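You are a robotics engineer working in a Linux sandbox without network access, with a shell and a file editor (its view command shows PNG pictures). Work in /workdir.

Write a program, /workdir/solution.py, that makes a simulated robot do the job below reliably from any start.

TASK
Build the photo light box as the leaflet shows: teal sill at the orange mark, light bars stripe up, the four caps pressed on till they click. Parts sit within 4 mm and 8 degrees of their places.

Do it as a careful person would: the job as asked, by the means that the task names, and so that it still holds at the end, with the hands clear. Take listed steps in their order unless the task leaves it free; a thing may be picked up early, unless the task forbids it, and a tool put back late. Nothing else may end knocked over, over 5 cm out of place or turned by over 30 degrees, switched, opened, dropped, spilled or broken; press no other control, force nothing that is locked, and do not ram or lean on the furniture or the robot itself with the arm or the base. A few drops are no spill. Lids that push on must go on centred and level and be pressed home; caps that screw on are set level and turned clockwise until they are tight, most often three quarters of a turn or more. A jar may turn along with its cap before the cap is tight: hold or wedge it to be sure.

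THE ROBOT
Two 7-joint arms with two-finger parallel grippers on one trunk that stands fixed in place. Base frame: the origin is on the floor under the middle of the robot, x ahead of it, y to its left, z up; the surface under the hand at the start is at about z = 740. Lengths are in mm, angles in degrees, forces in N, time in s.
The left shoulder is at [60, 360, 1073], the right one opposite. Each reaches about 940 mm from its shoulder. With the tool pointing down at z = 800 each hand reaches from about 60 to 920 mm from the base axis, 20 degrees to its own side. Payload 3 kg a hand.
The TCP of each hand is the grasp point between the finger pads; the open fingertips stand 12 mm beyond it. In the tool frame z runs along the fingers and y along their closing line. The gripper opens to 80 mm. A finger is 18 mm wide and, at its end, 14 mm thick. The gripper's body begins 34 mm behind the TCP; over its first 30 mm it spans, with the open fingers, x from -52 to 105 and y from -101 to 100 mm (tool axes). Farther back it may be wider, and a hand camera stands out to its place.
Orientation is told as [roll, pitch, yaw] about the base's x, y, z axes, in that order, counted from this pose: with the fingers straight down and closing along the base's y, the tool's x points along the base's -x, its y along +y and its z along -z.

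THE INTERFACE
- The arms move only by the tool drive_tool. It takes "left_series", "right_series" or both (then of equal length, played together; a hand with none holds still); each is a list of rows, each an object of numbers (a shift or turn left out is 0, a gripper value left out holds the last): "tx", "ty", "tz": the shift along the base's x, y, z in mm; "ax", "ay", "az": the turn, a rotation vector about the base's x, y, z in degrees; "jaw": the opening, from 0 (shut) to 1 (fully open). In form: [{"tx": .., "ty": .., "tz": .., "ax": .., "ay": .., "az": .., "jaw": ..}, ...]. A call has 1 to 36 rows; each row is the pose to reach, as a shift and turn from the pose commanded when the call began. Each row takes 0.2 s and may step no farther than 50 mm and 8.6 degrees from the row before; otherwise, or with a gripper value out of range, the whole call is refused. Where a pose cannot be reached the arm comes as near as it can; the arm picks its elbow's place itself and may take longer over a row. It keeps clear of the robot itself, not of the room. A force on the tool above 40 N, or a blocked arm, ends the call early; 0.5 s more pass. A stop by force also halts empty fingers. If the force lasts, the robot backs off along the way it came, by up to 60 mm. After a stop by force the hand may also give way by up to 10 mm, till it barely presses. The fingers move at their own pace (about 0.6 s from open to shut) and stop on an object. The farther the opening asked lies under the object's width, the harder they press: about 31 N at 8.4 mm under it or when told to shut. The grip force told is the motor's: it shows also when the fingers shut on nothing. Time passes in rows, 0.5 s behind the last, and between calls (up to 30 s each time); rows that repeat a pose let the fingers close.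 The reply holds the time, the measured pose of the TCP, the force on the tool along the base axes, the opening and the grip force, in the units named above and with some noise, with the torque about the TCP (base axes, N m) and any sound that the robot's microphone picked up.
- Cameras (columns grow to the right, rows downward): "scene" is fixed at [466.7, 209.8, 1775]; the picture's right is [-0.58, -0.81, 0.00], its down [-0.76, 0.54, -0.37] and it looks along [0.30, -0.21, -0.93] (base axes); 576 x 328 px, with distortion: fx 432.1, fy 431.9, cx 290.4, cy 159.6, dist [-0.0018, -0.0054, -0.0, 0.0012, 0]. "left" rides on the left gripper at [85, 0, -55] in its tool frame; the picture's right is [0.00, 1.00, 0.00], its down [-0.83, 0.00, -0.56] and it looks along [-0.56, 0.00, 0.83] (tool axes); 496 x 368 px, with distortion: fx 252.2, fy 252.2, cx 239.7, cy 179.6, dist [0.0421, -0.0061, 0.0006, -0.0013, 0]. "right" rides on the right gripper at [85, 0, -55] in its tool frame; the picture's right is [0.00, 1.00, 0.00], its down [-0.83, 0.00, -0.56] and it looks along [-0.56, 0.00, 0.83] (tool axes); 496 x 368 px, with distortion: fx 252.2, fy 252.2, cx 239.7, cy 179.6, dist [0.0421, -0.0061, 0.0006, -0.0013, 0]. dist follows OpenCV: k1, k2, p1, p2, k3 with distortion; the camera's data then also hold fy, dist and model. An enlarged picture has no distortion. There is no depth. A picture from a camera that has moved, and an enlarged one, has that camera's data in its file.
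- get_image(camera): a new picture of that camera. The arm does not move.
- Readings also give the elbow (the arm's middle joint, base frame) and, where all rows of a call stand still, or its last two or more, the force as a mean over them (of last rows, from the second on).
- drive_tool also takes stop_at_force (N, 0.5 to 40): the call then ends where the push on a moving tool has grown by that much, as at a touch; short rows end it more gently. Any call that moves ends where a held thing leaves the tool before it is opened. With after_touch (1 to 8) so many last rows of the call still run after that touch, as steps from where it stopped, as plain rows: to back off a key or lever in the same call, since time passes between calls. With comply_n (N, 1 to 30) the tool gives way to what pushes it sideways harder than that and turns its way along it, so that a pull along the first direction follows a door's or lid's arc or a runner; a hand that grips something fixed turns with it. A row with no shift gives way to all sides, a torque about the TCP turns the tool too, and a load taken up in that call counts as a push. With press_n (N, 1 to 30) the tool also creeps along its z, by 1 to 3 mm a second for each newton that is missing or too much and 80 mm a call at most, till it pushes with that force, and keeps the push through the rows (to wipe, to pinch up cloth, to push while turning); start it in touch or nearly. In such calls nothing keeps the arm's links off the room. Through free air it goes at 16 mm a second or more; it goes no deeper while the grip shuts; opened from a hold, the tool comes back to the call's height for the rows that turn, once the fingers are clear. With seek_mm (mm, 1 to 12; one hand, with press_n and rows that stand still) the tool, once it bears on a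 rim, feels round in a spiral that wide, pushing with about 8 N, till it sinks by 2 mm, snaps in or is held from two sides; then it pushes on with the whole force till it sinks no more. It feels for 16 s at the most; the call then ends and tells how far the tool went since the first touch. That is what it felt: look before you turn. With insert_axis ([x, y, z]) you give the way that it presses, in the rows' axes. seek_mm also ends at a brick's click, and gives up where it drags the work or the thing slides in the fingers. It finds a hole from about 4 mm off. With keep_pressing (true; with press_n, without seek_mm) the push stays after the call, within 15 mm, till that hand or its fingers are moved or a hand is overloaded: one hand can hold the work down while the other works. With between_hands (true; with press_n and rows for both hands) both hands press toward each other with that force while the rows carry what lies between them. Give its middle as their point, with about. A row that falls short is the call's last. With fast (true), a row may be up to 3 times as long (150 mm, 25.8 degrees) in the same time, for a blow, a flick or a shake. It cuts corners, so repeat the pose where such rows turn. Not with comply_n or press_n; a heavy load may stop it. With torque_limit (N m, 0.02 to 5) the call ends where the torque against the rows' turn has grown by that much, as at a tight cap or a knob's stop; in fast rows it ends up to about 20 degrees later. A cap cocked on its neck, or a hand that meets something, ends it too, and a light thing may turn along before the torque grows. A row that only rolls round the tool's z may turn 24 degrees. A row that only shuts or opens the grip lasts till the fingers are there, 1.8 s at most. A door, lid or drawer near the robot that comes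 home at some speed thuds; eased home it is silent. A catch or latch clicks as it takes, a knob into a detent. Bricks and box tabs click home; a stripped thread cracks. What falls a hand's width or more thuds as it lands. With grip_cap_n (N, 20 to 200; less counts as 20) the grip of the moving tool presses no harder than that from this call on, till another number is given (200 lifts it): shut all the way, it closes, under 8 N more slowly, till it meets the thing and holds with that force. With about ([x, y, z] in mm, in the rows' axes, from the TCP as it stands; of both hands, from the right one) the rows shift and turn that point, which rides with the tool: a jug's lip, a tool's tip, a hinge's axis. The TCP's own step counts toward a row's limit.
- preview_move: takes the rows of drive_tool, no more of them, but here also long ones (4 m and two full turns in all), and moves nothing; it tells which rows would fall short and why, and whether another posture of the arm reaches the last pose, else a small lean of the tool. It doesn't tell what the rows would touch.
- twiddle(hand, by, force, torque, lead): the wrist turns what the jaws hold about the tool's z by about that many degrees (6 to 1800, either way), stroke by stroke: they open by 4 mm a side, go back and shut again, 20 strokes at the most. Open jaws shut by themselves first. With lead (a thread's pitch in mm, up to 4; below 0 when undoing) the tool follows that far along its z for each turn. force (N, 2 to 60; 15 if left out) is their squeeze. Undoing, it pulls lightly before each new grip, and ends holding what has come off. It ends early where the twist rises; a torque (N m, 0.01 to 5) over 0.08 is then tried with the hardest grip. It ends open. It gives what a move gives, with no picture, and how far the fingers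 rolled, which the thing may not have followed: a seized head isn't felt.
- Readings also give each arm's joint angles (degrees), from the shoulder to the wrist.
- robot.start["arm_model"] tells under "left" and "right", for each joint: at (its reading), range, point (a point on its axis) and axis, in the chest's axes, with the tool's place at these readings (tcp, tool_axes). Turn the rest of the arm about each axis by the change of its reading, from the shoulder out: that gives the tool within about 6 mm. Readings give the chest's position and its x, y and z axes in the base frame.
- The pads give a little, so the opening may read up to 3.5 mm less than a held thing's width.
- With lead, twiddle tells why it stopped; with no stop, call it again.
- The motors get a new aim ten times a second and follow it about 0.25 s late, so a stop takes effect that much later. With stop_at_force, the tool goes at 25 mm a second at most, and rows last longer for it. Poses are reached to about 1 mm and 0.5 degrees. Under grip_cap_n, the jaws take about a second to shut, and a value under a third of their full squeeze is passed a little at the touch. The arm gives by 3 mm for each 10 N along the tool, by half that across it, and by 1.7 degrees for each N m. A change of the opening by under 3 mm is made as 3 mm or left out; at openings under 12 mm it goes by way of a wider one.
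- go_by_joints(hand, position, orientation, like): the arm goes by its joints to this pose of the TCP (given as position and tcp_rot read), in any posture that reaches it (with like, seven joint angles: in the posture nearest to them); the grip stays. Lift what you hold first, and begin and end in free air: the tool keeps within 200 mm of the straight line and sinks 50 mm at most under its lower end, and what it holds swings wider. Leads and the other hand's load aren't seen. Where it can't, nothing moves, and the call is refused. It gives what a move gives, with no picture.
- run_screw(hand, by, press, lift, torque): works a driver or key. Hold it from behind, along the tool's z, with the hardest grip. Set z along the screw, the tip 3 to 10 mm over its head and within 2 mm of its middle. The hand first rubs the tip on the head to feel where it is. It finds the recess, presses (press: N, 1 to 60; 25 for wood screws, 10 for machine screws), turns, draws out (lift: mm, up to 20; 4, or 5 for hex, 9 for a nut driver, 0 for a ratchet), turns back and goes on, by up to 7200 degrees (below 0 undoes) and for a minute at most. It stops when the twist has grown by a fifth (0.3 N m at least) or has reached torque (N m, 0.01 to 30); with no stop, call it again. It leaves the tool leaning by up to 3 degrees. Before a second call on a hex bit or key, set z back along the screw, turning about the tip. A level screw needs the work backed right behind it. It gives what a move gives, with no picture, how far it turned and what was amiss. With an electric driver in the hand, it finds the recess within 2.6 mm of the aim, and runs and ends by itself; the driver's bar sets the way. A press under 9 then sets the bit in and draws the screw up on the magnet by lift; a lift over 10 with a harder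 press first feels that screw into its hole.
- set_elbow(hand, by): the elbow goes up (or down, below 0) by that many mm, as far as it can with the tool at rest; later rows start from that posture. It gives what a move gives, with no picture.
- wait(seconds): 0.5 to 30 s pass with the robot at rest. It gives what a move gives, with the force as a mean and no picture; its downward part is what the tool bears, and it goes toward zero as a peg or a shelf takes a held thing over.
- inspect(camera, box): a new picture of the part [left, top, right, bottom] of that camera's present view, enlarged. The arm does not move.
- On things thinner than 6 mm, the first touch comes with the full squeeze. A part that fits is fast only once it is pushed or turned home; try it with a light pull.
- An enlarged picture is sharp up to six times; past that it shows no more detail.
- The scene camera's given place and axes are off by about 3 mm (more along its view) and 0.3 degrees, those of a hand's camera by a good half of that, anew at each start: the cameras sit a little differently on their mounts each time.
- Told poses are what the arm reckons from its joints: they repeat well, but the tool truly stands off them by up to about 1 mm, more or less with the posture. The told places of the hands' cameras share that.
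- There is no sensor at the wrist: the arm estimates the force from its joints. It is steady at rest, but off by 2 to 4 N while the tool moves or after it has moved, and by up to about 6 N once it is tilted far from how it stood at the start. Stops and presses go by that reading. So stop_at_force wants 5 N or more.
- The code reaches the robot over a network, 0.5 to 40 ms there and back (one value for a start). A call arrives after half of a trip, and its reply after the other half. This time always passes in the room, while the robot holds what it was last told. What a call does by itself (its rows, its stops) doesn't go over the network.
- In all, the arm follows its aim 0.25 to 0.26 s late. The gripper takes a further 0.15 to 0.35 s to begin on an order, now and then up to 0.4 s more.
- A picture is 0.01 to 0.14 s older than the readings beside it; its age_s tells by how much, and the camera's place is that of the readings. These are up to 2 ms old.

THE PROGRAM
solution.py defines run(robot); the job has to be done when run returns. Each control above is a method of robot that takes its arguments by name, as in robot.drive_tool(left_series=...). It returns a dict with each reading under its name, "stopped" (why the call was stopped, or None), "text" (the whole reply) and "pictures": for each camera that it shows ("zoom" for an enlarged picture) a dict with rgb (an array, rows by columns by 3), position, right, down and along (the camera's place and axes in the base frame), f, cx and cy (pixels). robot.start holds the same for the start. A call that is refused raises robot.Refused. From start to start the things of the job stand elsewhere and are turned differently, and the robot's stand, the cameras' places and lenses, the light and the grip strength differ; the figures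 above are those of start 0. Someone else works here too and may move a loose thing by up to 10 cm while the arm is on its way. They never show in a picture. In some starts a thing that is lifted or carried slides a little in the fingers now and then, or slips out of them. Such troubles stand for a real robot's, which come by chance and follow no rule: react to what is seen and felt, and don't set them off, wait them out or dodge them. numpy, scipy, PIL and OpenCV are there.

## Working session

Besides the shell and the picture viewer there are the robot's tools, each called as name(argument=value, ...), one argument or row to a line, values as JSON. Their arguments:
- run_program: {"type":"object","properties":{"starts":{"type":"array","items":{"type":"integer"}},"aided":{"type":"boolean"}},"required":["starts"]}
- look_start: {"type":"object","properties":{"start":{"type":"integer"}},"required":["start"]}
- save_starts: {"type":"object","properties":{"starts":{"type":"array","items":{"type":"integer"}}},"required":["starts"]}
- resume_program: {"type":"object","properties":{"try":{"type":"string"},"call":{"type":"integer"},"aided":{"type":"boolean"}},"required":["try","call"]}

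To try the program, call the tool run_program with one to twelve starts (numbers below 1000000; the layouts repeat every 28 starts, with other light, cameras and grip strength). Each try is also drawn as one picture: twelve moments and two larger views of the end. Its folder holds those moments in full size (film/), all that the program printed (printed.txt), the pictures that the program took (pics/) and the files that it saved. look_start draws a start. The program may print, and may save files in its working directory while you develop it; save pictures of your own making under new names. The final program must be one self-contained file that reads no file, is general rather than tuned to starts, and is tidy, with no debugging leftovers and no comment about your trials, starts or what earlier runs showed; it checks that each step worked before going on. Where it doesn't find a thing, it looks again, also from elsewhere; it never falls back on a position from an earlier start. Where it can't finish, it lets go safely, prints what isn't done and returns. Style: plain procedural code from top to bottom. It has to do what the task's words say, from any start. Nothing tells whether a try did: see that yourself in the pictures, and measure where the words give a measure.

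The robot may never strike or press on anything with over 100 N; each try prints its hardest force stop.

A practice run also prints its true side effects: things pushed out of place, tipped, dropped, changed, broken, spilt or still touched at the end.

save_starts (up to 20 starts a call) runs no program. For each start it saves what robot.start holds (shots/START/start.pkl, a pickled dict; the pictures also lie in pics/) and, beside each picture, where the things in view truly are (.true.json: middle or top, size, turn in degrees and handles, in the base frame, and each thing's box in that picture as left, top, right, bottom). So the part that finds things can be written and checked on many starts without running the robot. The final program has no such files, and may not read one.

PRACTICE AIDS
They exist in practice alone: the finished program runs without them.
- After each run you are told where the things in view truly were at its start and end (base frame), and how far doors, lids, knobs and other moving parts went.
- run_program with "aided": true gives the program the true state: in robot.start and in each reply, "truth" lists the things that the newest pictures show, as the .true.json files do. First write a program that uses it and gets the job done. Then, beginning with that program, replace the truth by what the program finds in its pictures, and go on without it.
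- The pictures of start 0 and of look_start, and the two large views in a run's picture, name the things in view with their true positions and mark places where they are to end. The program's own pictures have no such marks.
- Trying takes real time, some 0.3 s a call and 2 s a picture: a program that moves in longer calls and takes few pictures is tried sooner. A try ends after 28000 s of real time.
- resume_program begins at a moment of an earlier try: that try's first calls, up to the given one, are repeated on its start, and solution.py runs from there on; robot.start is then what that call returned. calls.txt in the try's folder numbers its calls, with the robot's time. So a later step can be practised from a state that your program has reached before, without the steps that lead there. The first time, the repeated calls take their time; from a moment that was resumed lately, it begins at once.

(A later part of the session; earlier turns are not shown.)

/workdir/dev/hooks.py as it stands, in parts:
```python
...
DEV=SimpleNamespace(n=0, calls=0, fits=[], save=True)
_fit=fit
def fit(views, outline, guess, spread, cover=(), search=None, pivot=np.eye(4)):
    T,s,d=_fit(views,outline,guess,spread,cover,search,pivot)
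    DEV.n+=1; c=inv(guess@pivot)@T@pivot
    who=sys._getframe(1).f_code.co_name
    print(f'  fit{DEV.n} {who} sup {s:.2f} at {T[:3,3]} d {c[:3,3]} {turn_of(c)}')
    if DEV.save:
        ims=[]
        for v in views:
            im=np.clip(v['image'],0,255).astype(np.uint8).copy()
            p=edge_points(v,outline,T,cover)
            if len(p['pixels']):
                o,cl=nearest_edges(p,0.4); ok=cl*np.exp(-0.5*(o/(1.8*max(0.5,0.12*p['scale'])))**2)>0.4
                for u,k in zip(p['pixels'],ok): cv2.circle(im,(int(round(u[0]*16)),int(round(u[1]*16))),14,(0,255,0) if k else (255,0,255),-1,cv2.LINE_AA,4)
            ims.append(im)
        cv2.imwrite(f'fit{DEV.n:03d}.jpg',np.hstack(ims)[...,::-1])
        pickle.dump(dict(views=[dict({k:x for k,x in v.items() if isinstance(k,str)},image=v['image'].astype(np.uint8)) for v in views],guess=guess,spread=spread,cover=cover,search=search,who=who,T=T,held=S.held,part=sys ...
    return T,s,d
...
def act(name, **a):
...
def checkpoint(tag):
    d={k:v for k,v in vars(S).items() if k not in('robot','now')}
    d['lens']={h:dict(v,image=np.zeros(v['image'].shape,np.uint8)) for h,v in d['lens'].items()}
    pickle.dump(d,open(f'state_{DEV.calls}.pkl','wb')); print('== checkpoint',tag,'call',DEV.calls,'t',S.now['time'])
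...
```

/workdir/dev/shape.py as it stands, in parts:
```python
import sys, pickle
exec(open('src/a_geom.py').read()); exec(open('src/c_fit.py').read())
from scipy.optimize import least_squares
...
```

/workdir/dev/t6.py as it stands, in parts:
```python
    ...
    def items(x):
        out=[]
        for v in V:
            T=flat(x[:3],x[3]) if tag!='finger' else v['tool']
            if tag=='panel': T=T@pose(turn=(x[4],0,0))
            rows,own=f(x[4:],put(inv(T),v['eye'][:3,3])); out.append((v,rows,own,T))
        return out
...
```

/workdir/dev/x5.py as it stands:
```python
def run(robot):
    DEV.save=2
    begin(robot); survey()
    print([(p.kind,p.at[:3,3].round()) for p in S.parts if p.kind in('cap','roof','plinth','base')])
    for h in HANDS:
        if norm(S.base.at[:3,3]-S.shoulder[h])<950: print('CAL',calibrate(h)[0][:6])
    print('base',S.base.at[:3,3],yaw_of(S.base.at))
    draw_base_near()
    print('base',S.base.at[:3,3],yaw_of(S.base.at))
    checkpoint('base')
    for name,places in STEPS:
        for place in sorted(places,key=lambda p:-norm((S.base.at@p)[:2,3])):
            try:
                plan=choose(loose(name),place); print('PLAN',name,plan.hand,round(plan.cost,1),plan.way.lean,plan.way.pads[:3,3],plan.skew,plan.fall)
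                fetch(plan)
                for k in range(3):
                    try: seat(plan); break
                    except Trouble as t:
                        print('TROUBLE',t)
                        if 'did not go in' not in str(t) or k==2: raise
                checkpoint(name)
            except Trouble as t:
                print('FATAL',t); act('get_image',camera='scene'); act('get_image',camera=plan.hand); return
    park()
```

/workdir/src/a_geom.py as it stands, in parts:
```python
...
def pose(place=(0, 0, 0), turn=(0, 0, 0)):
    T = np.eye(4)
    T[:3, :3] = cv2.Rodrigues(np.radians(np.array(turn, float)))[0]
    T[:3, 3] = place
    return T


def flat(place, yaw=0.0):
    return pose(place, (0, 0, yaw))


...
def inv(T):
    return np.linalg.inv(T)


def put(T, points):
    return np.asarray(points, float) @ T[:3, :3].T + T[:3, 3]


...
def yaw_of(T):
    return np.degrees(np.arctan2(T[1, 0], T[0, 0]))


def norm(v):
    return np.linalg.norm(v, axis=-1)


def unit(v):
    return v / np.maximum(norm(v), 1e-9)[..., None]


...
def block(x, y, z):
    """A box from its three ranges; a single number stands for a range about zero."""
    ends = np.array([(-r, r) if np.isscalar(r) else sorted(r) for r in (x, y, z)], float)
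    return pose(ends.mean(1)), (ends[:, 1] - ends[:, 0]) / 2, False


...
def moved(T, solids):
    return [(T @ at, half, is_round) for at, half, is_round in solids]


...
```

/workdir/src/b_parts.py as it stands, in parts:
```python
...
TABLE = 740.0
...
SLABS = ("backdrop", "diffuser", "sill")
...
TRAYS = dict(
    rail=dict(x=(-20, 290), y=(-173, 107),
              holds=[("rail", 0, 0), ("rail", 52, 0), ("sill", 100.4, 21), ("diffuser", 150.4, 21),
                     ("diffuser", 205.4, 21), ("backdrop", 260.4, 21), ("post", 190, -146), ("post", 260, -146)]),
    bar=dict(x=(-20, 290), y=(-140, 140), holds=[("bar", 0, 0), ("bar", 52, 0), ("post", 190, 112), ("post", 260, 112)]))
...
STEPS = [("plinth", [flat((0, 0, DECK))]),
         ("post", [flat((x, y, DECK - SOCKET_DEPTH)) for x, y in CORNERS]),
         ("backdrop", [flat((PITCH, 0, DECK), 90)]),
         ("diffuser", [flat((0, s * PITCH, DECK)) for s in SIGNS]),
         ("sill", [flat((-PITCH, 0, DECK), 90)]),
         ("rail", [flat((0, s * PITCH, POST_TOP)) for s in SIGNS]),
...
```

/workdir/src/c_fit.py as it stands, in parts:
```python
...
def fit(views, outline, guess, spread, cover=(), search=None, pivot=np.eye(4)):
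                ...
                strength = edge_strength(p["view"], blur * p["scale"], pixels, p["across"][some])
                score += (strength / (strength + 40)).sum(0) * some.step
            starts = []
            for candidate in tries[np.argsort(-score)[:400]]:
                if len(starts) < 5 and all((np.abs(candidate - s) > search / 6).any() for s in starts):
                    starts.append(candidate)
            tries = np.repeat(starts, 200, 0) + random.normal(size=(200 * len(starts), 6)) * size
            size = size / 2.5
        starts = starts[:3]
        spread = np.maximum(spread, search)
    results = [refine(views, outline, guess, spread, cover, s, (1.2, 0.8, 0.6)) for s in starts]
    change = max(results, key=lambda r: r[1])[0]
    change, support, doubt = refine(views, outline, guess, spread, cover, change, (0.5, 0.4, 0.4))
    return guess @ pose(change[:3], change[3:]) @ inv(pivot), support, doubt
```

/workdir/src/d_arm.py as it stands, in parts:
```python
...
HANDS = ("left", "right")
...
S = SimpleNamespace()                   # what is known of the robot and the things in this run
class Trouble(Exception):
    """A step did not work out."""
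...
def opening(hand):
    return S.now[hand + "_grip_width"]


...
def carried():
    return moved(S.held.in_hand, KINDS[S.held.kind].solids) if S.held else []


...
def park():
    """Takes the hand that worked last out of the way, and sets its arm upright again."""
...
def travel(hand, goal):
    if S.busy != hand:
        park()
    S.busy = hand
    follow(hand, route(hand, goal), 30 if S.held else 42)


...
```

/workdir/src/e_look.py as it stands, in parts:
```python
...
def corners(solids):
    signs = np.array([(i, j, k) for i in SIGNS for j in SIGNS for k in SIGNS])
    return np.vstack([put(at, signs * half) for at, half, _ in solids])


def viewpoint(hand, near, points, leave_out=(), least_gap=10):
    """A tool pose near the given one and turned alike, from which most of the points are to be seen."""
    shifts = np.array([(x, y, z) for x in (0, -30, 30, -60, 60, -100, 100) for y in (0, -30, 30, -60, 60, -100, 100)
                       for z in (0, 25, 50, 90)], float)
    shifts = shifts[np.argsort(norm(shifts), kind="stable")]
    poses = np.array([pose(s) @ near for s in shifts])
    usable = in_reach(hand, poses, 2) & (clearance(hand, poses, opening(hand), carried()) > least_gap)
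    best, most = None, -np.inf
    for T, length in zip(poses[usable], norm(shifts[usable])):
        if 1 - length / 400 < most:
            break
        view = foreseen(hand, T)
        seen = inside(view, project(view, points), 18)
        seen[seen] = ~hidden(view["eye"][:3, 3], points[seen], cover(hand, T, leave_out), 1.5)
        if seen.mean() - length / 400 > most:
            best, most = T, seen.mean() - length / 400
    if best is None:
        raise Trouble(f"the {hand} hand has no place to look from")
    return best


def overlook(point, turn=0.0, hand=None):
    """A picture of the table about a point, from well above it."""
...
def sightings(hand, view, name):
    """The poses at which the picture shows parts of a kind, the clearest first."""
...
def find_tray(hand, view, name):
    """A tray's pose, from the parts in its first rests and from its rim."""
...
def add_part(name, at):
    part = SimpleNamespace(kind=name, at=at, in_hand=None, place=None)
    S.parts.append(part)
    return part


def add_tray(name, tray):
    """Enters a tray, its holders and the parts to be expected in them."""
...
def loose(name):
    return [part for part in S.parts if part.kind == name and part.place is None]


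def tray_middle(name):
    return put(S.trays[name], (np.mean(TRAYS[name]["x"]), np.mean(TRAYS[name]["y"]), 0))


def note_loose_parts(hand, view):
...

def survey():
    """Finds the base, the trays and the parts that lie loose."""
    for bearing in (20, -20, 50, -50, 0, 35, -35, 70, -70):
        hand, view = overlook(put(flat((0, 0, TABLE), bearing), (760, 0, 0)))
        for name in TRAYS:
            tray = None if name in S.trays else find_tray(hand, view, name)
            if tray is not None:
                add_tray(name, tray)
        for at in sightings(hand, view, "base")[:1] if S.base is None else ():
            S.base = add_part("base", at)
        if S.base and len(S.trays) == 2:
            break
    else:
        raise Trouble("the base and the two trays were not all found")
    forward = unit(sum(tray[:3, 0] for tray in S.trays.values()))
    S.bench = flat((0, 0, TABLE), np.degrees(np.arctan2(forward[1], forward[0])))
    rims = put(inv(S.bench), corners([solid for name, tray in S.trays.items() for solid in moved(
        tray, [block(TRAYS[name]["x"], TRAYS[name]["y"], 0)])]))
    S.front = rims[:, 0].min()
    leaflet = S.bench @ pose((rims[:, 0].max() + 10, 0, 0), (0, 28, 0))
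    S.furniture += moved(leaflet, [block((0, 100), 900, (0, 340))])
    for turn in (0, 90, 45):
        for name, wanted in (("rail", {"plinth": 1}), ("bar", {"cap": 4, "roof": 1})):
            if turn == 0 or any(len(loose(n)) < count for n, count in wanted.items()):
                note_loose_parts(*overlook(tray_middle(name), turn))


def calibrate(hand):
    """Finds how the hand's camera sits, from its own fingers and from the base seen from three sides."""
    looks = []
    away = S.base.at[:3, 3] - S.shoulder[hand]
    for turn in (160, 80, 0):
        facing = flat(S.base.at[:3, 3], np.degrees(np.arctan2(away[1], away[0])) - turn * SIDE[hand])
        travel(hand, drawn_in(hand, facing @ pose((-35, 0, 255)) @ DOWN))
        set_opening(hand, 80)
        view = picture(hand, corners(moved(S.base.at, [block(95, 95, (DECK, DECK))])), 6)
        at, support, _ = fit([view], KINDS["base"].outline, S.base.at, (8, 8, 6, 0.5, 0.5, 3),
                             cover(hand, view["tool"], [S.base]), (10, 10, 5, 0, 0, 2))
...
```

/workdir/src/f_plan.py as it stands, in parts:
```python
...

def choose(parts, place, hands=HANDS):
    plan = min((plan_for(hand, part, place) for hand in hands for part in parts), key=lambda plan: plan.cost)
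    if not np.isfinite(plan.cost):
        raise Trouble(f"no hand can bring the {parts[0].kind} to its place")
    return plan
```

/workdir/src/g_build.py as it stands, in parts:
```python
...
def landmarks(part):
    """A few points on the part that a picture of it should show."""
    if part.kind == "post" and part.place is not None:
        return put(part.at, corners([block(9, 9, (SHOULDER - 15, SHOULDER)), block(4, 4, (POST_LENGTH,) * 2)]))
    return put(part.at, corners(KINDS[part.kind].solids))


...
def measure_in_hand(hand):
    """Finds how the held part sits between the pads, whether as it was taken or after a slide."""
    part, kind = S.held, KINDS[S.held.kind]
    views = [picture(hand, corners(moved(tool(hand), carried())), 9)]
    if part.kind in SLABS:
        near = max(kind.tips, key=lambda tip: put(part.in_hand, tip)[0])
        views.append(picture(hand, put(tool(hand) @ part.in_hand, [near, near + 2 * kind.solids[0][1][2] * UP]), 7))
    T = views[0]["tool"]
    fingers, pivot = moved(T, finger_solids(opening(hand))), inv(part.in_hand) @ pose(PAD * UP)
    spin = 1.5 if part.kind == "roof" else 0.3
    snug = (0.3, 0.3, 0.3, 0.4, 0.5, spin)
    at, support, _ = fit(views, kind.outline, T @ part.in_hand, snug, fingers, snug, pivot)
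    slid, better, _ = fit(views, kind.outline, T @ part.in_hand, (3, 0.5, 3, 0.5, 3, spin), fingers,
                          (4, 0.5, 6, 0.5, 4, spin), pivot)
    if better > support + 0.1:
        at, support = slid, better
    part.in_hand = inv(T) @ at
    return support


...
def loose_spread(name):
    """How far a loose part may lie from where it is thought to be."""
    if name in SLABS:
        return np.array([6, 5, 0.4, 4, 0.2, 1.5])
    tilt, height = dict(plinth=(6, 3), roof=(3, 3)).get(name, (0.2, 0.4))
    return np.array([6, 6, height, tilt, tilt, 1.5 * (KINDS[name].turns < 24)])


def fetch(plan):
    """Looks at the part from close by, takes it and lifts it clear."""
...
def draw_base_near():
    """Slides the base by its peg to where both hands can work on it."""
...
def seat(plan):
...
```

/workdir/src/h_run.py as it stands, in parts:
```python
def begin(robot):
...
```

```bash
cd /workdir && python3 - <<'E'
import re
p='src/e_look.py'; s=open(p).read()
old=s[s.index('def survey():'):s.index('def calibrate(hand):')]
new='''def survey():
    """Finds the base and the two trays, and from them where the leaflet stands."""
    for bearing in (20, -20, 50, -50, 0, 35, -35, 70, -70):
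        hand, view = overlook(put(flat((0, 0, TABLE), bearing), (760, 0, 0)))
        for name in TRAYS:
            tray = None if name in S.trays else find_tray(hand, view, name)
            if tray is not None:
                S.trays[name] = tray
        for at in sightings(hand, view, "base")[:1] if S.base is None else ():
            S.base = add_part("base", at)
        if S.base and len(S.trays) == 2:
            break
    else:
        raise Trouble("the base and the two trays were not all found")
    forward = unit(sum(tray[:3, 0] for tray in S.trays.values()))
    S.bench = flat((0, 0, TABLE), np.degrees(np.arctan2(forward[1], forward[0])))
    rims = put(inv(S.bench), corners([solid for name, tray in S.trays.items() for solid in moved(
        tray, [block(TRAYS[name]["x"], TRAYS[name]["y"], 0)])]))
    S.front = rims[:, 0].min()
    leaflet = S.bench @ pose((rims[:, 0].max() + 10, 0, 0), (0, 28, 0))
    S.furniture += moved(leaflet, [block((0, 100), 900, (0, 340))])


def take_stock():
    """Looks at each tray once more, for its exact place and for the parts that lie loose on it."""
    for name, wanted in (("rail", {"plinth": 1}), ("bar", {"cap": 4, "roof": 1})):
        for turn in (0, 90, 45):
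            hand, view = overlook(tray_middle(name), turn)
            if turn == 0:
                tray = find_tray(hand, view, name)
                add_tray(name, S.trays[name] if tray is None else tray)
            note_loose_parts(hand, view)
            if all(len(loose(n)) == count for n, count in wanted.items()):
                break


'''
s=s.replace(old,new)
s=s.replace('''def viewpoint(hand, near, points, leave_out=(), least_gap=10):
    """A tool pose near the given one and turned alike, from which most of the points are to be seen."""
''','''def viewpoint(hand, near, points, leave_out=(), slab=None):
    """A tool pose near the given one and turned alike, from which most of the points are to be seen.

    slab: the pose of a thin plate that must not be seen edge on.
    """
''')
s=s.replace('''opening(hand), carried()) > least_gap)
''','''opening(hand), carried()) > 10)
    if slab is not None:
        usable &= np.abs((inv(slab) @ poses @ S.mount[hand])[:, 1, 3]) > 25
''')
open(p,'w').write(s)
p='src/g_build.py'; s=open(p).read()
s=s.replace('''    if part.kind in SLABS:
        stand = pose(-35 * part.at[:3, 1] * np.sign(part.at[:3, 1] @ (part.at[:3, 3] - S.shoulder[hand]))) @ stand
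    travel(hand, viewpoint(hand, stand, landmarks(part), [part]))
''','''    travel(hand, viewpoint(hand, stand, landmarks(part), [part], part.at if part.kind in SLABS else None))
''')
s=s.replace("return np.array([6, 5, 0.4, 4, 0.2, 1.5])","return np.array([6, 4, 0.4, 4.5, 0.2, 1.5])")
open(p,'w').write(s)
p='src/f_plan.py'; s=open(p).read()
s=s.replace("def choose(parts, place, hands=HANDS):","def choose(parts, place):").replace("for hand in hands for part in parts","for hand in S.hands for part in parts")
open(p,'w').write(s)
p='src/c_fit.py'; s=open(p).read()
s=s.replace("        starts = starts[:3]\n","")
open(p,'w').write(s)
p='dev/hooks.py'; s=open(p).read()
s=s.replace("np.hstack(ims)","np.hstack([i[:368] for i in ims] if min(len(i) for i in ims)>=368 else [i[:min(len(j) for j in ims)] for i in ims])")
s=s.replace("_fit=fit\n","""_fit=fit
_print=print
def print(*a,**k):
    with open('log.txt','a') as f: _print(*a,file=f,**k)
""")
open(p,'w').write(s)
open('dev/x5.py','w').write('''def run(robot):
    DEV.save=2
    try: job(robot)
    except Exception as e:
        print(traceback.format_exc()); _print('CRASH',repr(e))
        act('get_image',camera='scene')
        for h in HANDS: act('get_image',camera=h)
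def job(robot):
    begin(robot); survey()
    S.hands=[h for h in HANDS if norm((S.base.at[:3,3]-S.shoulder[h])[:2])<900]
    for h in S.hands: print('CAL',calibrate(h)[0][:6])
    take_stock()
    print([(p.kind,p.at[:3,3].round()) for p in S.parts if p.kind in('cap','roof','plinth','base')])
    print('base',S.base.at[:3,3],yaw_of(S.base.at))
    draw_base_near()
    print('base',S.base.at[:3,3],yaw_of(S.base.at))
    checkpoint('base')
    for name,places in STEPS:
        for place in sorted(places,key=lambda p:-norm((S.base.at@p)[:2,3])):
            try:
                plan=choose(loose(name),place); print('PLAN',name,plan.hand,round(plan.cost,1),plan.way.lean,plan.way.pads[:3,3],plan.skew,plan.fall)
                fetch(plan)
                for k in range(3):
                    try: seat(plan); break
                    except Trouble as t:
                        print('TROUBLE',t); _print('TROUBLE',DEV.calls,t)
                        if 'did not go in' not in str(t) or k==2: raise
                checkpoint(name)
            except Trouble as t:
                print('FATAL',t); _print('FATAL',DEV.calls,name,t); act('get_image',camera='scene')
                for h in HANDS: act('get_image',camera=h)
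                return
    park(); _print('END')
''')
E
dev/build.sh dev/hooks.py dev/x5.py
```

```text
(no output)
```

run_program(
  starts=[0,1,2,3,4,5,6,9],
  aided=true,
)

```text
start 0: the program ran to its end; ended at 401 s after 288 calls; force stops 0; side effects: lightbox side1 is still touched; picture: runs/013_start0/film.png
truly, at the start (base frame, mm): light box base middle [710.0, -37.0, 762.0], turned -98.0 degrees; show plinth middle [743.0, 143.0, 759.0], turned 163.0 degrees; grooved post middle [872.0, 124.0, 827.0], turned -92.0 degrees; grooved post middle [855.0, -198.0, 827.0], turned -90.0 degrees; grooved post middle [802.0, 126.0, 827.0], turned -92.0 degrees; grooved post middle [785.0, -198.0, 827.0], turned -90.0 degrees; backdrop panel middle [880.0, 291.0, 800.0], turned -92.0 degrees; diffuser panel middle [825.0, 293.0, 800.0], turned -92.0 degrees; diffuser panel middle [770.0, 295.0, 800.0], turned -92.0 degrees; front sill middle [718.0, 296.0, 762.0], turned -92.0 degrees; side rail middle [669.0, 277.0, 760.0], turned -92.0 degrees; light bar middle [647.0, -310.0, 761.0], turned -90.0 degrees; side rail middle [617.0, 279.0, 760.0], turned -92.0 degrees; light bar middle [595.0, -310.0, 761.0], turned -90.0 degrees; diffuser roof middle [812.0, -355.0, 761.0], turned -90.0 degrees; corner cap middle [772.0, -233.0, 755.0], turned -12.0 degrees
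truly, at the end (base frame, mm): light box base middle [668.0, -18.0, 762.0], turned -98.0 degrees; show plinth middle [668.0, -18.0, 783.0], turned 99.0 degrees; grooved post middle [584.0, -82.0, 825.0], turned -98.0 degrees; grooved post middle [605.0, 67.0, 825.0], turned -8.0 degrees; grooved post middle [753.0, 46.0, 825.0], turned -98.0 degrees; grooved post middle [732.0, -103.0, 825.0], turned -98.0 degrees; backdrop panel middle [743.0, -30.0, 824.0], turned -98.0 degrees; diffuser panel middle [825.0, 293.0, 800.0], turned -92.0 degrees; diffuser panel middle [706.0, 53.0, 980.0], turned -8.0 degrees; front sill middle [718.0, 296.0, 762.0], turned -92.0 degrees; side rail middle [669.0, 277.0, 760.0], turned -92.0 degrees; light bar middle [647.0, -310.0, 761.0], turned -90.0 degrees; side rail middle [617.0, 279.0, 760.0], turned -92.0 degrees; light bar middle [595.0, -310.0, 761.0], turned -90.0 degrees; diffuser roof middle [812.0, -355.0, 761.0], turned -90.0 degrees; corner cap middle [772.0, -233.0, 755.0], turned -12.0 degrees
TROUBLE 251 the diffuser did not go in
TROUBLE 268 the diffuser did not go in
TROUBLE 285 the diffuser did not go in
FATAL 285 diffuser the diffuser did not go in

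start 1: the program ran to its end; ended at 94 s after 71 calls; force stops 0; side effects: none; picture: runs/013_start1/film.png
truly, at the start (base frame, mm): light box base middle [746.0, -94.0, 762.0], turned -93.0 degrees; show plinth middle [694.0, 134.0, 759.0], turned 72.0 degrees; grooved post middle [831.0, 92.0, 827.0], turned -96.0 degrees; grooved post middle [832.0, -254.0, 827.0], turned -91.0 degrees; grooved post middle [762.0, 99.0, 827.0], turned -96.0 degrees; grooved post middle [762.0, -252.0, 827.0], turned -91.0 degrees; backdrop panel middle [852.0, 257.0, 800.0], turned -96.0 degrees; diffuser panel middle [797.0, 263.0, 800.0], turned -96.0 degrees; diffuser panel middle [742.0, 269.0, 800.0], turned -96.0 degrees; front sill middle [691.0, 275.0, 762.0], turned -96.0 degrees; side rail middle [641.0, 259.0, 760.0], turned -96.0 degrees; light bar middle [621.0, -361.0, 761.0], turned -91.0 degrees; side rail middle [589.0, 265.0, 760.0], turned -96.0 degrees; light bar middle [569.0, -360.0, 761.0], turned -91.0 degrees; diffuser roof middle [785.0, -410.0, 761.0], turned -91.0 degrees; corner cap middle [724.0, -300.0, 755.0], turned -151.0 degrees
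truly, at the end (base frame, mm): light box base middle [803.0, -68.0, 762.0], turned -90.0 degrees; show plinth middle [694.0, 134.0, 759.0], turned 72.0 degrees; grooved post middle [831.0, 92.0, 827.0], turned -96.0 degrees; grooved post middle [832.0, -254.0, 827.0], turned -91.0 degrees; grooved post middle [762.0, 99.0, 827.0], turned -96.0 degrees; grooved post middle [762.0, -252.0, 827.0], turned -91.0 degrees; backdrop panel middle [852.0, 257.0, 800.0], turned -96.0 degrees; diffuser panel middle [797.0, 263.0, 800.0], turned -96.0 degrees; diffuser panel middle [742.0, 269.0, 800.0], turned -96.0 degrees; front sill middle [691.0, 275.0, 762.0], turned -96.0 degrees; side rail middle [641.0, 259.0, 760.0], turned -96.0 degrees; light bar middle [621.0, -361.0, 761.0], turned -91.0 degrees; side rail middle [589.0, 265.0, 760.0], turned -96.0 degrees; light bar middle [569.0, -360.0, 761.0], turned -91.0 degrees; diffuser roof middle [785.0, -410.0, 761.0], turned -91.0 degrees; corner cap middle [724.0, -300.0, 755.0], turned -151.0 degrees
CRASH Trouble('the base is not where it was')

start 2: the program ran to its end; ended at 755 s after 515 calls; force stops 0; side effects: none; picture: runs/013_start2/film.png
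truly, at the start (base frame, mm): light box base middle [696.0, -91.0, 762.0], turned -92.0 degrees; show plinth middle [724.0, 110.0, 759.0], turned -58.0 degrees; grooved post middle [871.0, 81.0, 827.0], turned -85.0 degrees; grooved post middle [849.0, -256.0, 827.0], turned -86.0 degrees; grooved post middle [802.0, 75.0, 827.0], turned -85.0 degrees; grooved post middle [779.0, -261.0, 827.0], turned -86.0 degrees; backdrop panel middle [859.0, 248.0, 800.0], turned -85.0 degrees; diffuser panel middle [804.0, 243.0, 800.0], turned -85.0 degrees; diffuser panel middle [749.0, 238.0, 800.0], turned -85.0 degrees; front sill middle [697.0, 234.0, 762.0], turned -85.0 degrees; side rail middle [651.0, 208.0, 760.0], turned -85.0 degrees; light bar middle [649.0, -381.0, 761.0], turned -86.0 degrees; side rail middle [600.0, 204.0, 760.0], turned -85.0 degrees; light bar middle [597.0, -385.0, 761.0], turned -86.0 degrees; diffuser roof middle [816.0, -416.0, 761.0], turned -86.0 degrees; corner cap middle [816.0, -268.0, 755.0], turned 20.0 degrees
truly, at the end (base frame, mm): light box base middle [644.0, -85.0, 762.0], turned -94.0 degrees; show plinth middle [644.0, -85.0, 783.0], turned -7.0 degrees; grooved post middle [574.0, -5.0, 826.0], turned -94.0 degrees; grooved post middle [724.0, -16.0, 825.0], turned -94.0 degrees; grooved post middle [564.0, -155.0, 826.0], turned -94.0 degrees; grooved post middle [714.0, -165.0, 826.0], turned -94.0 degrees; backdrop panel middle [719.0, -90.0, 824.0], turned -94.0 degrees; diffuser panel middle [640.0, -160.0, 824.0], turned -4.0 degrees; diffuser panel middle [650.0, -11.0, 824.0], turned -4.0 degrees; front sill middle [570.0, -80.0, 786.0], turned -94.0 degrees; side rail middle [649.0, -11.0, 882.0],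 turned -4.0 degrees; light bar middle [570.0, -80.0, 891.0], turned 86.0 degrees; side rail middle [639.0, -160.0, 882.0], turned -4.0 degrees; light bar middle [719.0, -91.0, 891.0], turned 86.0 degrees; diffuser roof middle [816.0, -416.0, 761.0], turned -86.0 degrees; corner cap middle [565.0, -155.0, 903.0], turned 35.0 degrees
FATAL 512 cap no hand can bring the cap to its place

start 3: the program ran to its end; ended at 849 s after 587 calls; force stops 0; side effects: none; picture: runs/013_start3/film.png
truly, at the start (base frame, mm): light box base middle [700.0, -91.0, 762.0], turned -99.0 degrees; show plinth middle [722.0, 94.0, 759.0], turned -90.0 degrees; grooved post middle [872.0, 82.0, 827.0], turned -90.0 degrees; grooved post middle [832.0, -259.0, 827.0], turned -84.0 degrees; grooved post middle [802.0, 82.0, 827.0], turned -90.0 degrees; grooved post middle [762.0, -267.0, 827.0], turned -84.0 degrees; backdrop panel middle [873.0, 249.0, 800.0], turned -90.0 degrees; diffuser panel middle [818.0, 249.0, 800.0], turned -90.0 degrees; diffuser panel middle [763.0, 249.0, 800.0], turned -90.0 degrees; front sill middle [711.0, 249.0, 762.0], turned -90.0 degrees; side rail middle [663.0, 228.0, 760.0], turned -90.0 degrees; light bar middle [637.0, -393.0, 761.0], turned -84.0 degrees; side rail middle [611.0, 228.0, 760.0], turned -90.0 degrees; light bar middle [585.0, -399.0, 761.0], turned -84.0 degrees; diffuser roof middle [806.0, -420.0, 761.0], turned -84.0 degrees; corner cap middle [753.0, -303.0, 755.0], turned 2.0 degrees
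truly, at the end (base frame, mm): light box base middle [638.0, -65.0, 762.0], turned -101.0 degrees; show plinth middle [638.0, -65.0, 783.0], turned -148.0 degrees; grooved post middle [550.0, -124.0, 825.0], turned -101.0 degrees; grooved post middle [697.0, -152.0, 825.0], turned -101.0 degrees; grooved post middle [579.0, 23.0, 826.0], turned -101.0 degrees; grooved post middle [726.0, -5.0, 825.0], turned -101.0 degrees; backdrop panel middle [712.0, -79.0, 824.0], turned -101.0 degrees; diffuser panel middle [624.0, -139.0, 824.0], turned -11.0 degrees; diffuser panel middle [653.0, 10.0, 824.0], turned -11.0 degrees; front sill middle [564.0, -51.0, 786.0], turned -101.0 degrees; side rail middle [623.0, -138.0, 882.0], turned -10.0 degrees; light bar middle [564.0, -50.0, 891.0], turned 79.0 degrees; side rail middle [652.0, 9.0, 882.0], turned -11.0 degrees; light bar middle [711.0, -79.0, 891.0], turned 79.0 degrees; diffuser roof middle [639.0, -64.0, 894.0], turned -101.0 degrees; corner cap middle [550.0, -124.0, 903.0], turned -40.0 degrees
END

start 4: the program ran to its end; ended at 182 s after 129 calls; force stops 0; side effects: none; picture: runs/013_start4/film.png
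truly, at the start (base frame, mm): light box base middle [709.0, -96.0, 762.0], turned -89.0 degrees; show plinth middle [569.0, 108.0, 757.0], turned -92.0 degrees; grooved post middle [856.0, 73.0, 827.0], turned -94.0 degrees; grooved post middle [855.0, -248.0, 827.0], turned -90.0 degrees; grooved post middle [786.0, 77.0, 827.0], turned -94.0 degrees; grooved post middle [785.0, -248.0, 827.0], turned -90.0 degrees; backdrop panel middle [869.0, 239.0, 800.0], turned -94.0 degrees; diffuser panel middle [815.0, 243.0, 800.0], turned -94.0 degrees; diffuser panel middle [760.0, 247.0, 800.0], turned -94.0 degrees; front sill middle [708.0, 250.0, 762.0], turned -94.0 degrees; side rail middle [658.0, 232.0, 760.0], turned -94.0 degrees; light bar middle [647.0, -360.0, 761.0], turned -90.0 degrees; side rail middle [606.0, 236.0, 760.0], turned -94.0 degrees; light bar middle [595.0, -360.0, 761.0], turned -90.0 degrees; diffuser roof middle [812.0, -405.0, 761.0], turned -90.0 degrees; corner cap middle [753.0, -284.0, 755.0], turned -142.0 degrees
truly, at the end (base frame, mm): light box base middle [654.0, -60.0, 762.0], turned -92.0 degrees; show plinth middle [654.0, -61.0, 783.0], turned -117.0 degrees; grooved post middle [856.0, 73.0, 827.0], turned -94.0 degrees; grooved post middle [855.0, -248.0, 827.0], turned -90.0 degrees; grooved post middle [786.0, 77.0, 827.0], turned -94.0 degrees; grooved post middle [727.0, -138.0, 825.0], turned -92.0 degrees; backdrop panel middle [869.0, 239.0, 800.0], turned -94.0 degrees; diffuser panel middle [814.0, 243.0, 800.0], turned -94.0 degrees; diffuser panel middle [760.0, 247.0, 800.0], turned -94.0 degrees; front sill middle [708.0, 250.0, 762.0], turned -94.0 degrees; side rail middle [658.0, 232.0, 760.0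], turned -94.0 degrees; light bar middle [647.0, -360.0, 761.0], turned -90.0 degrees; side rail middle [606.0, 236.0, 760.0], turned -94.0 degrees; light bar middle [595.0, -360.0, 761.0], turned -90.0 degrees; diffuser roof middle [812.0, -405.0, 761.0], turned -90.0 degrees; corner cap middle [753.0, -284.0, 755.0], turned -142.0 degrees
FATAL 126 post the post is not where it was

start 5: the program ran to its end; ended at 191 s after 146 calls; force stops 0; side effects: none; picture: runs/013_start5/film.png
truly, at the start (base frame, mm): light box base middle [649.0, 391.0, 762.0], turned -40.0 degrees; show plinth middle [500.0, 494.0, 759.0], turned -51.0 degrees; grooved post middle [623.0, 580.0, 827.0], turned -51.0 degrees; grooved post middle [863.0, 352.0, 827.0], turned -50.0 degrees; grooved post middle [569.0, 535.0, 827.0], turned -51.0 degrees; grooved post middle [810.0, 307.0, 827.0], turned -50.0 degrees; backdrop panel middle [518.0, 710.0, 800.0], turned -51.0 degrees; diffuser panel middle [476.0, 675.0, 800.0], turned -51.0 degrees; diffuser panel middle [434.0, 640.0, 800.0], turned -51.0 degrees; front sill middle [393.0, 607.0, 762.0], turned -51.0 degrees; side rail middle [370.0, 560.0, 760.0], turned -51.0 degrees; light bar middle [777.0, 132.0, 761.0], turned -50.0 degrees; side rail middle [330.0, 527.0, 760.0], turned -51.0 degrees; light bar middle [737.0, 99.0, 761.0], turned -50.0 degrees; diffuser roof middle [932.0, 205.0, 761.0], turned -50.0 degrees; corner cap middle [798.0, 246.0, 755.0], turned -46.0 degrees
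truly, at the end (base frame, mm): light box base middle [649.0, 391.0, 762.0], turned -40.0 degrees; show plinth middle [650.0, 391.0, 783.0], turned -91.0 degrees; grooved post middle [755.0, 399.0, 825.0], turned -130.0 degrees; grooved post middle [789.0, 357.0, 820.0], turned -71.0 degrees; grooved post middle [641.0, 497.0, 825.0], turned -41.0 degrees; grooved post middle [658.0, 285.0, 825.0], turned -130.0 degrees; backdrop panel middle [518.0, 710.0, 800.0], turned -51.0 degrees; diffuser panel middle [476.0, 675.0, 800.0], turned -51.0 degrees; diffuser panel middle [434.0, 640.0, 800.0], turned -51.0 degrees; front sill middle [393.0, 607.0, 762.0], turned -51.0 degrees; side rail middle [370.0, 560.0, 760.0], turned -51.0 degrees; light bar middle [777.0, 132.0, 761.0], turned -50.0 degrees; side rail middle [330.0, 527.0, 760.0], turned -51.0 degrees; light bar middle [737.0, 99.0, 761.0], turned -50.0 degrees; diffuser roof middle [932.0, 205.0, 761.0], turned -50.0 degrees; corner cap middle [798.0, 246.0, 755.0], turned -46.0 degrees
TROUBLE 143 the left arm was stopped: stopped in row 15 (left hand): the held thing left the tool; the commanded pose is now the measured one
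FATAL 143 post the left arm was stopped: stopped in row 15 (left hand): the held thing left the tool; the commanded pose is now the measured one

start 6: the program ran to its end; ended at 308 s after 227 calls; force stops 0; side effects: lightbox back is still touched; picture: runs/013_start6/film.png
truly, at the start (base frame, mm): light box base middle [745.0, -36.0, 762.0], turned 82.0 degrees; show plinth middle [746.0, 156.0, 759.0], turned -93.0 degrees; grooved post middle [895.0, 136.0, 827.0], turned -93.0 degrees; grooved post middle [905.0, -198.0, 827.0], turned -90.0 degrees; grooved post middle [825.0, 140.0, 827.0], turned -93.0 degrees; grooved post middle [835.0, -198.0, 827.0], turned -90.0 degrees; backdrop panel middle [906.0, 303.0, 800.0], turned -93.0 degrees; diffuser panel middle [852.0, 306.0, 800.0], turned -93.0 degrees; diffuser panel middle [797.0, 309.0, 800.0], turned -93.0 degrees; front sill middle [745.0, 312.0, 762.0], turned -93.0 degrees; side rail middle [695.0, 294.0, 760.0], turned -93.0 degrees; light bar middle [697.0, -310.0, 761.0], turned -90.0 degrees; side rail middle [643.0, 296.0, 760.0], turned -93.0 degrees; light bar middle [645.0, -310.0, 761.0], turned -90.0 degrees; diffuser roof middle [862.0, -355.0, 761.0], turned -90.0 degrees; corner cap middle [792.0, -197.0, 755.0], turned 179.0 degrees
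truly, at the end (base frame, mm): light box base middle [699.0, 3.0, 762.0], turned 81.0 degrees; show plinth middle [700.0, 4.0, 783.0], turned -125.0 degrees; grooved post middle [637.0, 89.0, 825.0], turned -99.0 degrees; grooved post middle [614.0, -59.0, 825.0], turned -99.0 degrees; grooved post middle [785.0, 65.0, 825.0], turned -99.0 degrees; grooved post middle [762.0, -83.0, 825.0], turned -99.0 degrees; backdrop panel middle [906.0, 303.0, 800.0], turned -93.0 degrees; diffuser panel middle [851.0, 306.0, 800.0], turned -93.0 degrees; diffuser panel middle [796.0, 309.0, 800.0], turned -93.0 degrees; front sill middle [745.0, 312.0, 762.0], turned -93.0 degrees; side rail middle [695.0, 294.0, 760.0], turned -93.0 degrees; light bar middle [697.0, -310.0, 761.0], turned -90.0 degrees; side rail middle [644.0, 296.0, 760.0], turned -93.0 degrees; light bar middle [645.0, -310.0, 761.0], turned -90.0 degrees; diffuser roof middle [862.0, -355.0, 761.0], turned -90.0 degrees; corner cap middle [792.0, -197.0, 755.0], turned 179.0 degrees
FATAL 224 backdrop the fingers did not get the backdrop

start 9: the program ran to its end; ended at 753 s after 523 calls; force stops 0; side effects: none; picture: runs/013_start9/film.png
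truly, at the start (base frame, mm): light box base middle [758.0, -90.0, 762.0], turned 88.0 degrees; show plinth middle [591.0, 69.0, 757.0], turned 59.0 degrees; grooved post middle [879.0, 72.0, 827.0], turned -88.0 degrees; grooved post middle [846.0, -251.0, 827.0], turned -91.0 degrees; grooved post middle [809.0, 70.0, 827.0], turned -88.0 degrees; grooved post middle [776.0, -249.0, 827.0], turned -91.0 degrees; backdrop panel middle [875.0, 239.0, 800.0], turned -88.0 degrees; diffuser panel middle [820.0, 237.0, 800.0], turned -88.0 degrees; diffuser panel middle [765.0, 235.0, 800.0], turned -88.0 degrees; front sill middle [713.0, 233.0, 762.0], turned -88.0 degrees; side rail middle [666.0, 210.0, 760.0], turned -88.0 degrees; light bar middle [635.0, -358.0, 761.0], turned -91.0 degrees; side rail middle [614.0, 208.0, 760.0], turned -88.0 degrees; light bar middle [583.0, -356.0, 761.0], turned -91.0 degrees; diffuser roof middle [794.0, -486.0, 757.0], turned -85.0 degrees; corner cap middle [708.0, -292.0, 755.0], turned -91.0 degrees
truly, at the end (base frame, mm): light box base middle [645.0, -77.0, 762.0], turned 84.0 degrees; show plinth middle [645.0, -76.0, 783.0], turned 35.0 degrees; grooved post middle [578.0, 6.0, 825.0], turned -96.0 degrees; grooved post middle [727.0, -10.0, 825.0], turned -96.0 degrees; grooved post middle [562.0, -143.0, 826.0], turned -96.0 degrees; grooved post middle [711.0, -159.0, 826.0], turned -96.0 degrees; backdrop panel middle [570.0, -68.0, 824.0], turned -96.0 degrees; diffuser panel middle [653.0, -1.0, 824.0], turned -6.0 degrees; diffuser panel middle [637.0, -151.0, 824.0], turned -6.0 degrees; front sill middle [719.0, -85.0, 786.0], turned 84.0 degrees; side rail middle [653.0, -2.0, 882.0], turned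 -6.0 degrees; light bar middle [570.0, -68.0, 891.0], turned -96.0 degrees; side rail middle [637.0, -152.0, 882.0], turned -6.0 degrees; light bar middle [719.0, -84.0, 891.0], turned -96.0 degrees; diffuser roof middle [794.0, -486.0, 757.0], turned -85.0 degrees; corner cap middle [711.0, -159.0, 903.0], turned -88.0 degrees
FATAL 520 cap no hand can bring the cap to its place
```

```bash
cd /workdir; echo ---0; grep -n -A32 "PLAN diffuser" runs/013_start0/log.txt | cut -c1-170; echo ---1; tail -22 runs/013_start1/log.txt | cut -c1-170; grep -o "^[0-9]* fit[0-9]* \|light box base [^;]*" runs/013_start1/truth.txt | paste - - | tail -8
```

```text
---0
138:PLAN diffuser left 0.2 0 [ 0.  0. 95.] 0 0
139-  fit108 measure sup 0.67 at [771.97 295.58 748.95] d [-1.86  5.19 -0.18] [ 3.14 -0.11 -0.04]
140-  fit109 measure sup 0.81 at [772.29 296.07 748.97] d [-0.5   0.31  0.  ] [ 0.03 -0.   -0.06]
141-  fit110 measure_in_hand sup 0.76 at [770.98 295.9  779.46] d [ 0.22 -0.14  0.  ] [-0.23  0.69  0.05]
142-  fit111 measure_in_hand sup 0.77 at [770.97 295.96 779.8 ] d [ 0.42 -0.14 -0.34] [-0.23  0.61  0.04]
143-  fit112 measure sup 0.76 at [604.42  67.15 746.81] d [ 1.82  1.08 -0.34] [-0.48 -0.31  0.54]
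144-  fit113 measure sup 0.89 at [751.76  46.38 746.72] d [-0.49 -0.59 -0.11] [ 0.13  0.01 -0.05]
145-  fit114 measure_in_hand sup 0.49 at [677.17  55.84 915.19] d [0.22 0.04 0.03] [ 0.18  0.9  -0.02]
146-  fit115 measure_in_hand sup 0.63 at [674.75  56.28 911.35] d [1.06 0.   3.89] [0.09 1.92 0.05]
147-   aligned [-69.76  -0.3  110.64  69.23   0.11 109.67] [-0.05  0.4   0.17]
148-  STOP 248 stopped in row 12 (left hand): the force on the tool changed by as much as was asked
149-   lowered [-69.61   0.41  97.64  69.38  -0.62  96.67] [-4.4, -0.8, 2.1]
150-  STOP 249 stopped in row 9 (left hand): the force on the tool changed by as much as was asked
151-   lowered [-69.52   0.29  97.31  69.48  -0.73  96.59] [-4.4, -0.2, 2.0]
152-TROUBLE the diffuser did not go in
153-  fit116 measure sup 0.77 at [604.51  67.35 746.62] d [ 0.06  0.05 -0.19] [-0.05 -0.07 -0.63]
154-  fit117 measure sup 0.89 at [751.32  46.42 746.62] d [-0.43 -0.03 -0.09] [ 0.01  0.   -0.12]
155-  fit118 measure_in_hand sup 0.42 at [676.59  55.18 915.33] d [ 0.31 -0.05  0.06] [ 0.24  0.8  -0.  ]
156-  fit119 measure_in_hand sup 0.47 at [674.57  56.66 910.41] d [-0.2  -0.02  5.08] [-0.47  2.53  0.02]
157-  STOP 260 stopped in row 11 (left hand): the force on the tool changed by as much as was asked
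158-   aligned [-69.62   0.3  109.79  69.38   0.04 109.56] [-0.19  0.1  -0.11]
159-  STOP 265 stopped in row 15 (left hand): the force on the tool changed by as much as was asked
160-   lowered [-69.94   0.3   86.92  69.06  -0.43  87.42] [-6.4, 0.6, 8.3]
161-  STOP 266 stopped in row 14 (left hand): the force on the tool changed by as much as was asked
162-   lowered [-63.98  -1.49  68.31  74.89  -2.02  74.15] [-2.6, -2.1, 3.1]
163-TROUBLE the diffuser did not go in
164-  fit120 measure sup 0.76 at [604.8   68.15 746.54] d [ 0.82 -0.24 -0.08] [ 0.03 -0.01 -0.85]
165-  fit121 measure sup 0.88 at [751.44  46.29 746.56] d [ 0.23 -0.16 -0.06] [ 0.03  0.05 -0.18]
166-  fit122 measure_in_hand sup 0.17 at [677.04  56.85 914.41] d [ 0.18  0.07 -0.  ] [-0.03  0.82  0.42]
167-  fit123 measure_in_hand sup 0.41 at [673.93  56.68 918.78] d [-1.85  0.05 -4.05] [0.33 3.59 0.38]
168-   aligned [-69.81   0.22 109.83  69.19   0.19 109.86] [-0.18 -0.01 -0.01]
169-  STOP 282 stopped in row 13 (left hand): the force on the tool changed by as much as was asked
170-   lowered [-68.53  -0.62  91.23  70.46  -0.65  92.47] [-2.9, 0.5, 2.2]
---1
  fit45 sightings sup 0.83 at [ 698.08 -398.32  749.09] d [-1.4  -0.68  1.09] [ 0.  0. -0.]
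  fit46 sightings sup 0.85 at [ 695.52 -488.41  749.  ] d [-1.39 -0.29  1.  ] [ 0.  0. -0.]
  fit47 sightings sup 0.91 at [ 661.63 -315.6   749.03] d [1.65 0.54 1.03] [-0. -0. -0.]
  fit48 sightings sup 0.91 at [ 783.72 -409.97  749.38] d [0.81 0.24 1.38] [-0.    0.   -0.42]
[('base', array([745., -95., 741.])), ('plinth', array([695., 134., 749.])), ('cap', array([ 662., -316.,  749.])), ('cap', array([ 722., -301.,  749.])), ('cap', array([
base [745.03 -94.6  740.88] -2.7792728378548026
  fit49 measure sup 0.94 at [744.68 -94.33 740.82] d [-0.39  0.28 -0.07] [-0.04 -0.03  0.04]
  fit50 measure sup 0.28 at [627.39 -27.84 740.88] d [-1.89  4.    0.  ] [ 0.01 -0.01 -3.29]
Traceback (most recent call last):
  File "solution.py", line 1326, in run
    try: job(robot)
         ~~~^^^^^^^
  File "solution.py", line 1338, in job
    draw_base_near()
    ~~~~~~~~~~~~~~^^
  File "solution.py", line 1168, in draw_base_near
    find_base(hand, search=(6, 6, 0, 0, 0, 10))
    ~~~~~~~~~^^^^^^^^^^^^^^^^^^^^^^^^^^^^^^^^^^
  File "solution.py", line 1137, in find_base
    raise Trouble("the base is not where it was")
<run_path>.Trouble: the base is not where it was

55 fit46 	light box base [746.0, -94.0, 762.0] -93.0 0
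56 fit47 	light box base [746.0, -94.0, 762.0] -93.0 0
57 fit48 	light box base [746.0, -94.0, 762.0] -93.0 0
60 fit49 	light box base [746.0, -94.0, 762.0] -93.0 0
68 fit50 	light box base [803.0, -68.0, 762.0] -90.0 0
69 fit51 	light box base [803.0, -68.0, 762.0] -90.0 0
70 fit51 	light box base [803.0, -68.0, 762.0] -90.0 0
71 fit51 	light box base [803.0, -68.0, 762.0] -90.0 0
```

```bash
cd /workdir && echo ---4; tail -5 runs/013_start4/log.txt | cut -c1-170; echo ---5; tail -22 runs/013_start5/log.txt | cut -c1-220; echo ---6; tail -6 runs/013_start6/log.txt | cut -c1-170; tail -3 runs/013_start6/joints.txt; tail -12 runs/013_start6/calls.txt | cut -c1-200
```

```text
---4
  fit67 measure sup 0.86 at [ 725.59 -137.72  746.59] d [ 0.26 -0.31  0.02] [ 0.11 -0.05  0.11]
== checkpoint post call 122 t 172.9
PLAN post left 0.1 0 [  0.   0. 125.] 0 0
  fit68 measure sup 0.29 at [725.84  78.17 748.58] d [-5.45 -2.42  0.01] [-0.11  0.02  0.42]
FATAL the post is not where it was
---5
== checkpoint post call 112 t 143.9
PLAN post left 0.5 -10 [  0.   0. 125.] 0 0
  fit70 measure sup 0.88 at [808.86 305.72 748.89] d [-0.98  0.89 -0.02] [-0.06 -0.03 -0.18]
  fit71 measure sup 0.85 at [809.33 306.44 748.9 ] d [0.83 0.25 0.01] [ 0.   -0.   -0.07]
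  fit72 measure_in_hand sup 0.84 at [809.19 306.23 778.71] d [ 0.03  0.01 -0.01] [-0.13  0.01  0.09]
  fit73 measure_in_hand sup 0.89 at [809.18 306.3  778.44] d [-1.37  0.02  0.51] [-0.15  0.66  0.11]
  fit74 measure sup 0.84 at [648.83 391.09 740.9 ] d [ 0.42  0.86 -0.01] [ 0.03 -0.01  0.07]
  fit75 measure_in_hand sup 0.84 at [658.54 285.01 797.97] d [-0.18 -0.03 -0.13] [0.06 0.11 0.03]
  fit76 measure_in_hand sup 0.85 at [658.65 284.91 797.65] d [-0.89 -0.04  0.32] [0.05 0.4  0.02]
   aligned [ 0.08  0.   29.65] [0.19 0.09 0.1 ]
   lowered [-0.7  -0.03 -0.15] [-1.1, 1.7, 4.8]
  fit77 measure sup 0.80 at [657.8  284.88 746.08] d [ 0.29 -0.33 -0.83] [-0.01 -0.04 -0.04]
== checkpoint post call 132 t 173.2
PLAN post left 0.7 -10 [  0.   0. 125.] 0 0
  fit78 measure sup 0.86 at [862.34 351.24 748.86] d [-0.82  1.03 -0.05] [-0.08 -0.06 -0.48]
  fit79 measure sup 0.82 at [862.4  351.45 748.85] d [ 0.18  0.13 -0.01] [-0. -0. -0.]
  fit80 measure_in_hand sup 0.73 at [862.49 351.43 779.09] d [-0.   -0.08  0.07] [-0.19  0.14  0.05]
  fit81 measure_in_hand sup 0.77 at [862.24 351.17 779.32] d [-5.36 -0.01  0.95] [-0.14  2.78  0.03]
  STOP 143 stopped in row 15 (left hand): the held thing left the tool
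  TEXT 143 heard: thud
TROUBLE the left arm was stopped: stopped in row 15 (left hand): the held thing left the tool; the commanded pose is now the measured one
FATAL the left arm was stopped: stopped in row 15 (left hand): the held thing left the tool; the commanded pose is now the measured one
---6
  fit91 measure sup 0.89 at [612.97 -59.63 746.27] d [ 0.57 -0.02 -0.66] [-0.02 -0.1  -0.13]
== checkpoint post call 214 t 289.4
PLAN backdrop left 15.7 0 [ 0.  0. 99.] 16 0
  fit92 measure sup 0.75 at [908.39 303.88 748.46] d [-1.13  3.95 -0.47] [ 3.39 -0.06 -0.14]
  fit93 measure sup 0.66 at [908.37 303.27 748.47] d [0.61 0.02 0.  ] [0.   0.01 0.01]
FATAL the fingers did not get the backdrop
221 drive_tool [901.7, 304.6, 871.3] [-2.6, 61.8, 10.8, 57.9, -12.3, 41.9, -85.1] [-0.6, -1.3, 0.3]
222 drive_tool [901.4, 304.2, 850.2] [-2.4, 63.8, 10.5, 57.2, -12.5, 40.5, -85.0] [1.5, -0.9, 0.2]
224 drive_tool [900.4, 304.2, 850.3] [-2.2, 63.7, 10.3, 57.2, -12.6, 41.0, -84.8] [-1.7, -1.1, 0.3]
216 294.8 s drive_tool
217 296.8 s go_by_joints
218 301.7 s drive_tool
219 301.7 s inspect
220 303.9 s drive_tool
221 304.8 s drive_tool
222 306.5 s drive_tool
223 306.5 s get_image
224 308.1 s drive_tool
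225 308.1 s get_image
226 308.2 s get_image
227 308.2 s get_image
```

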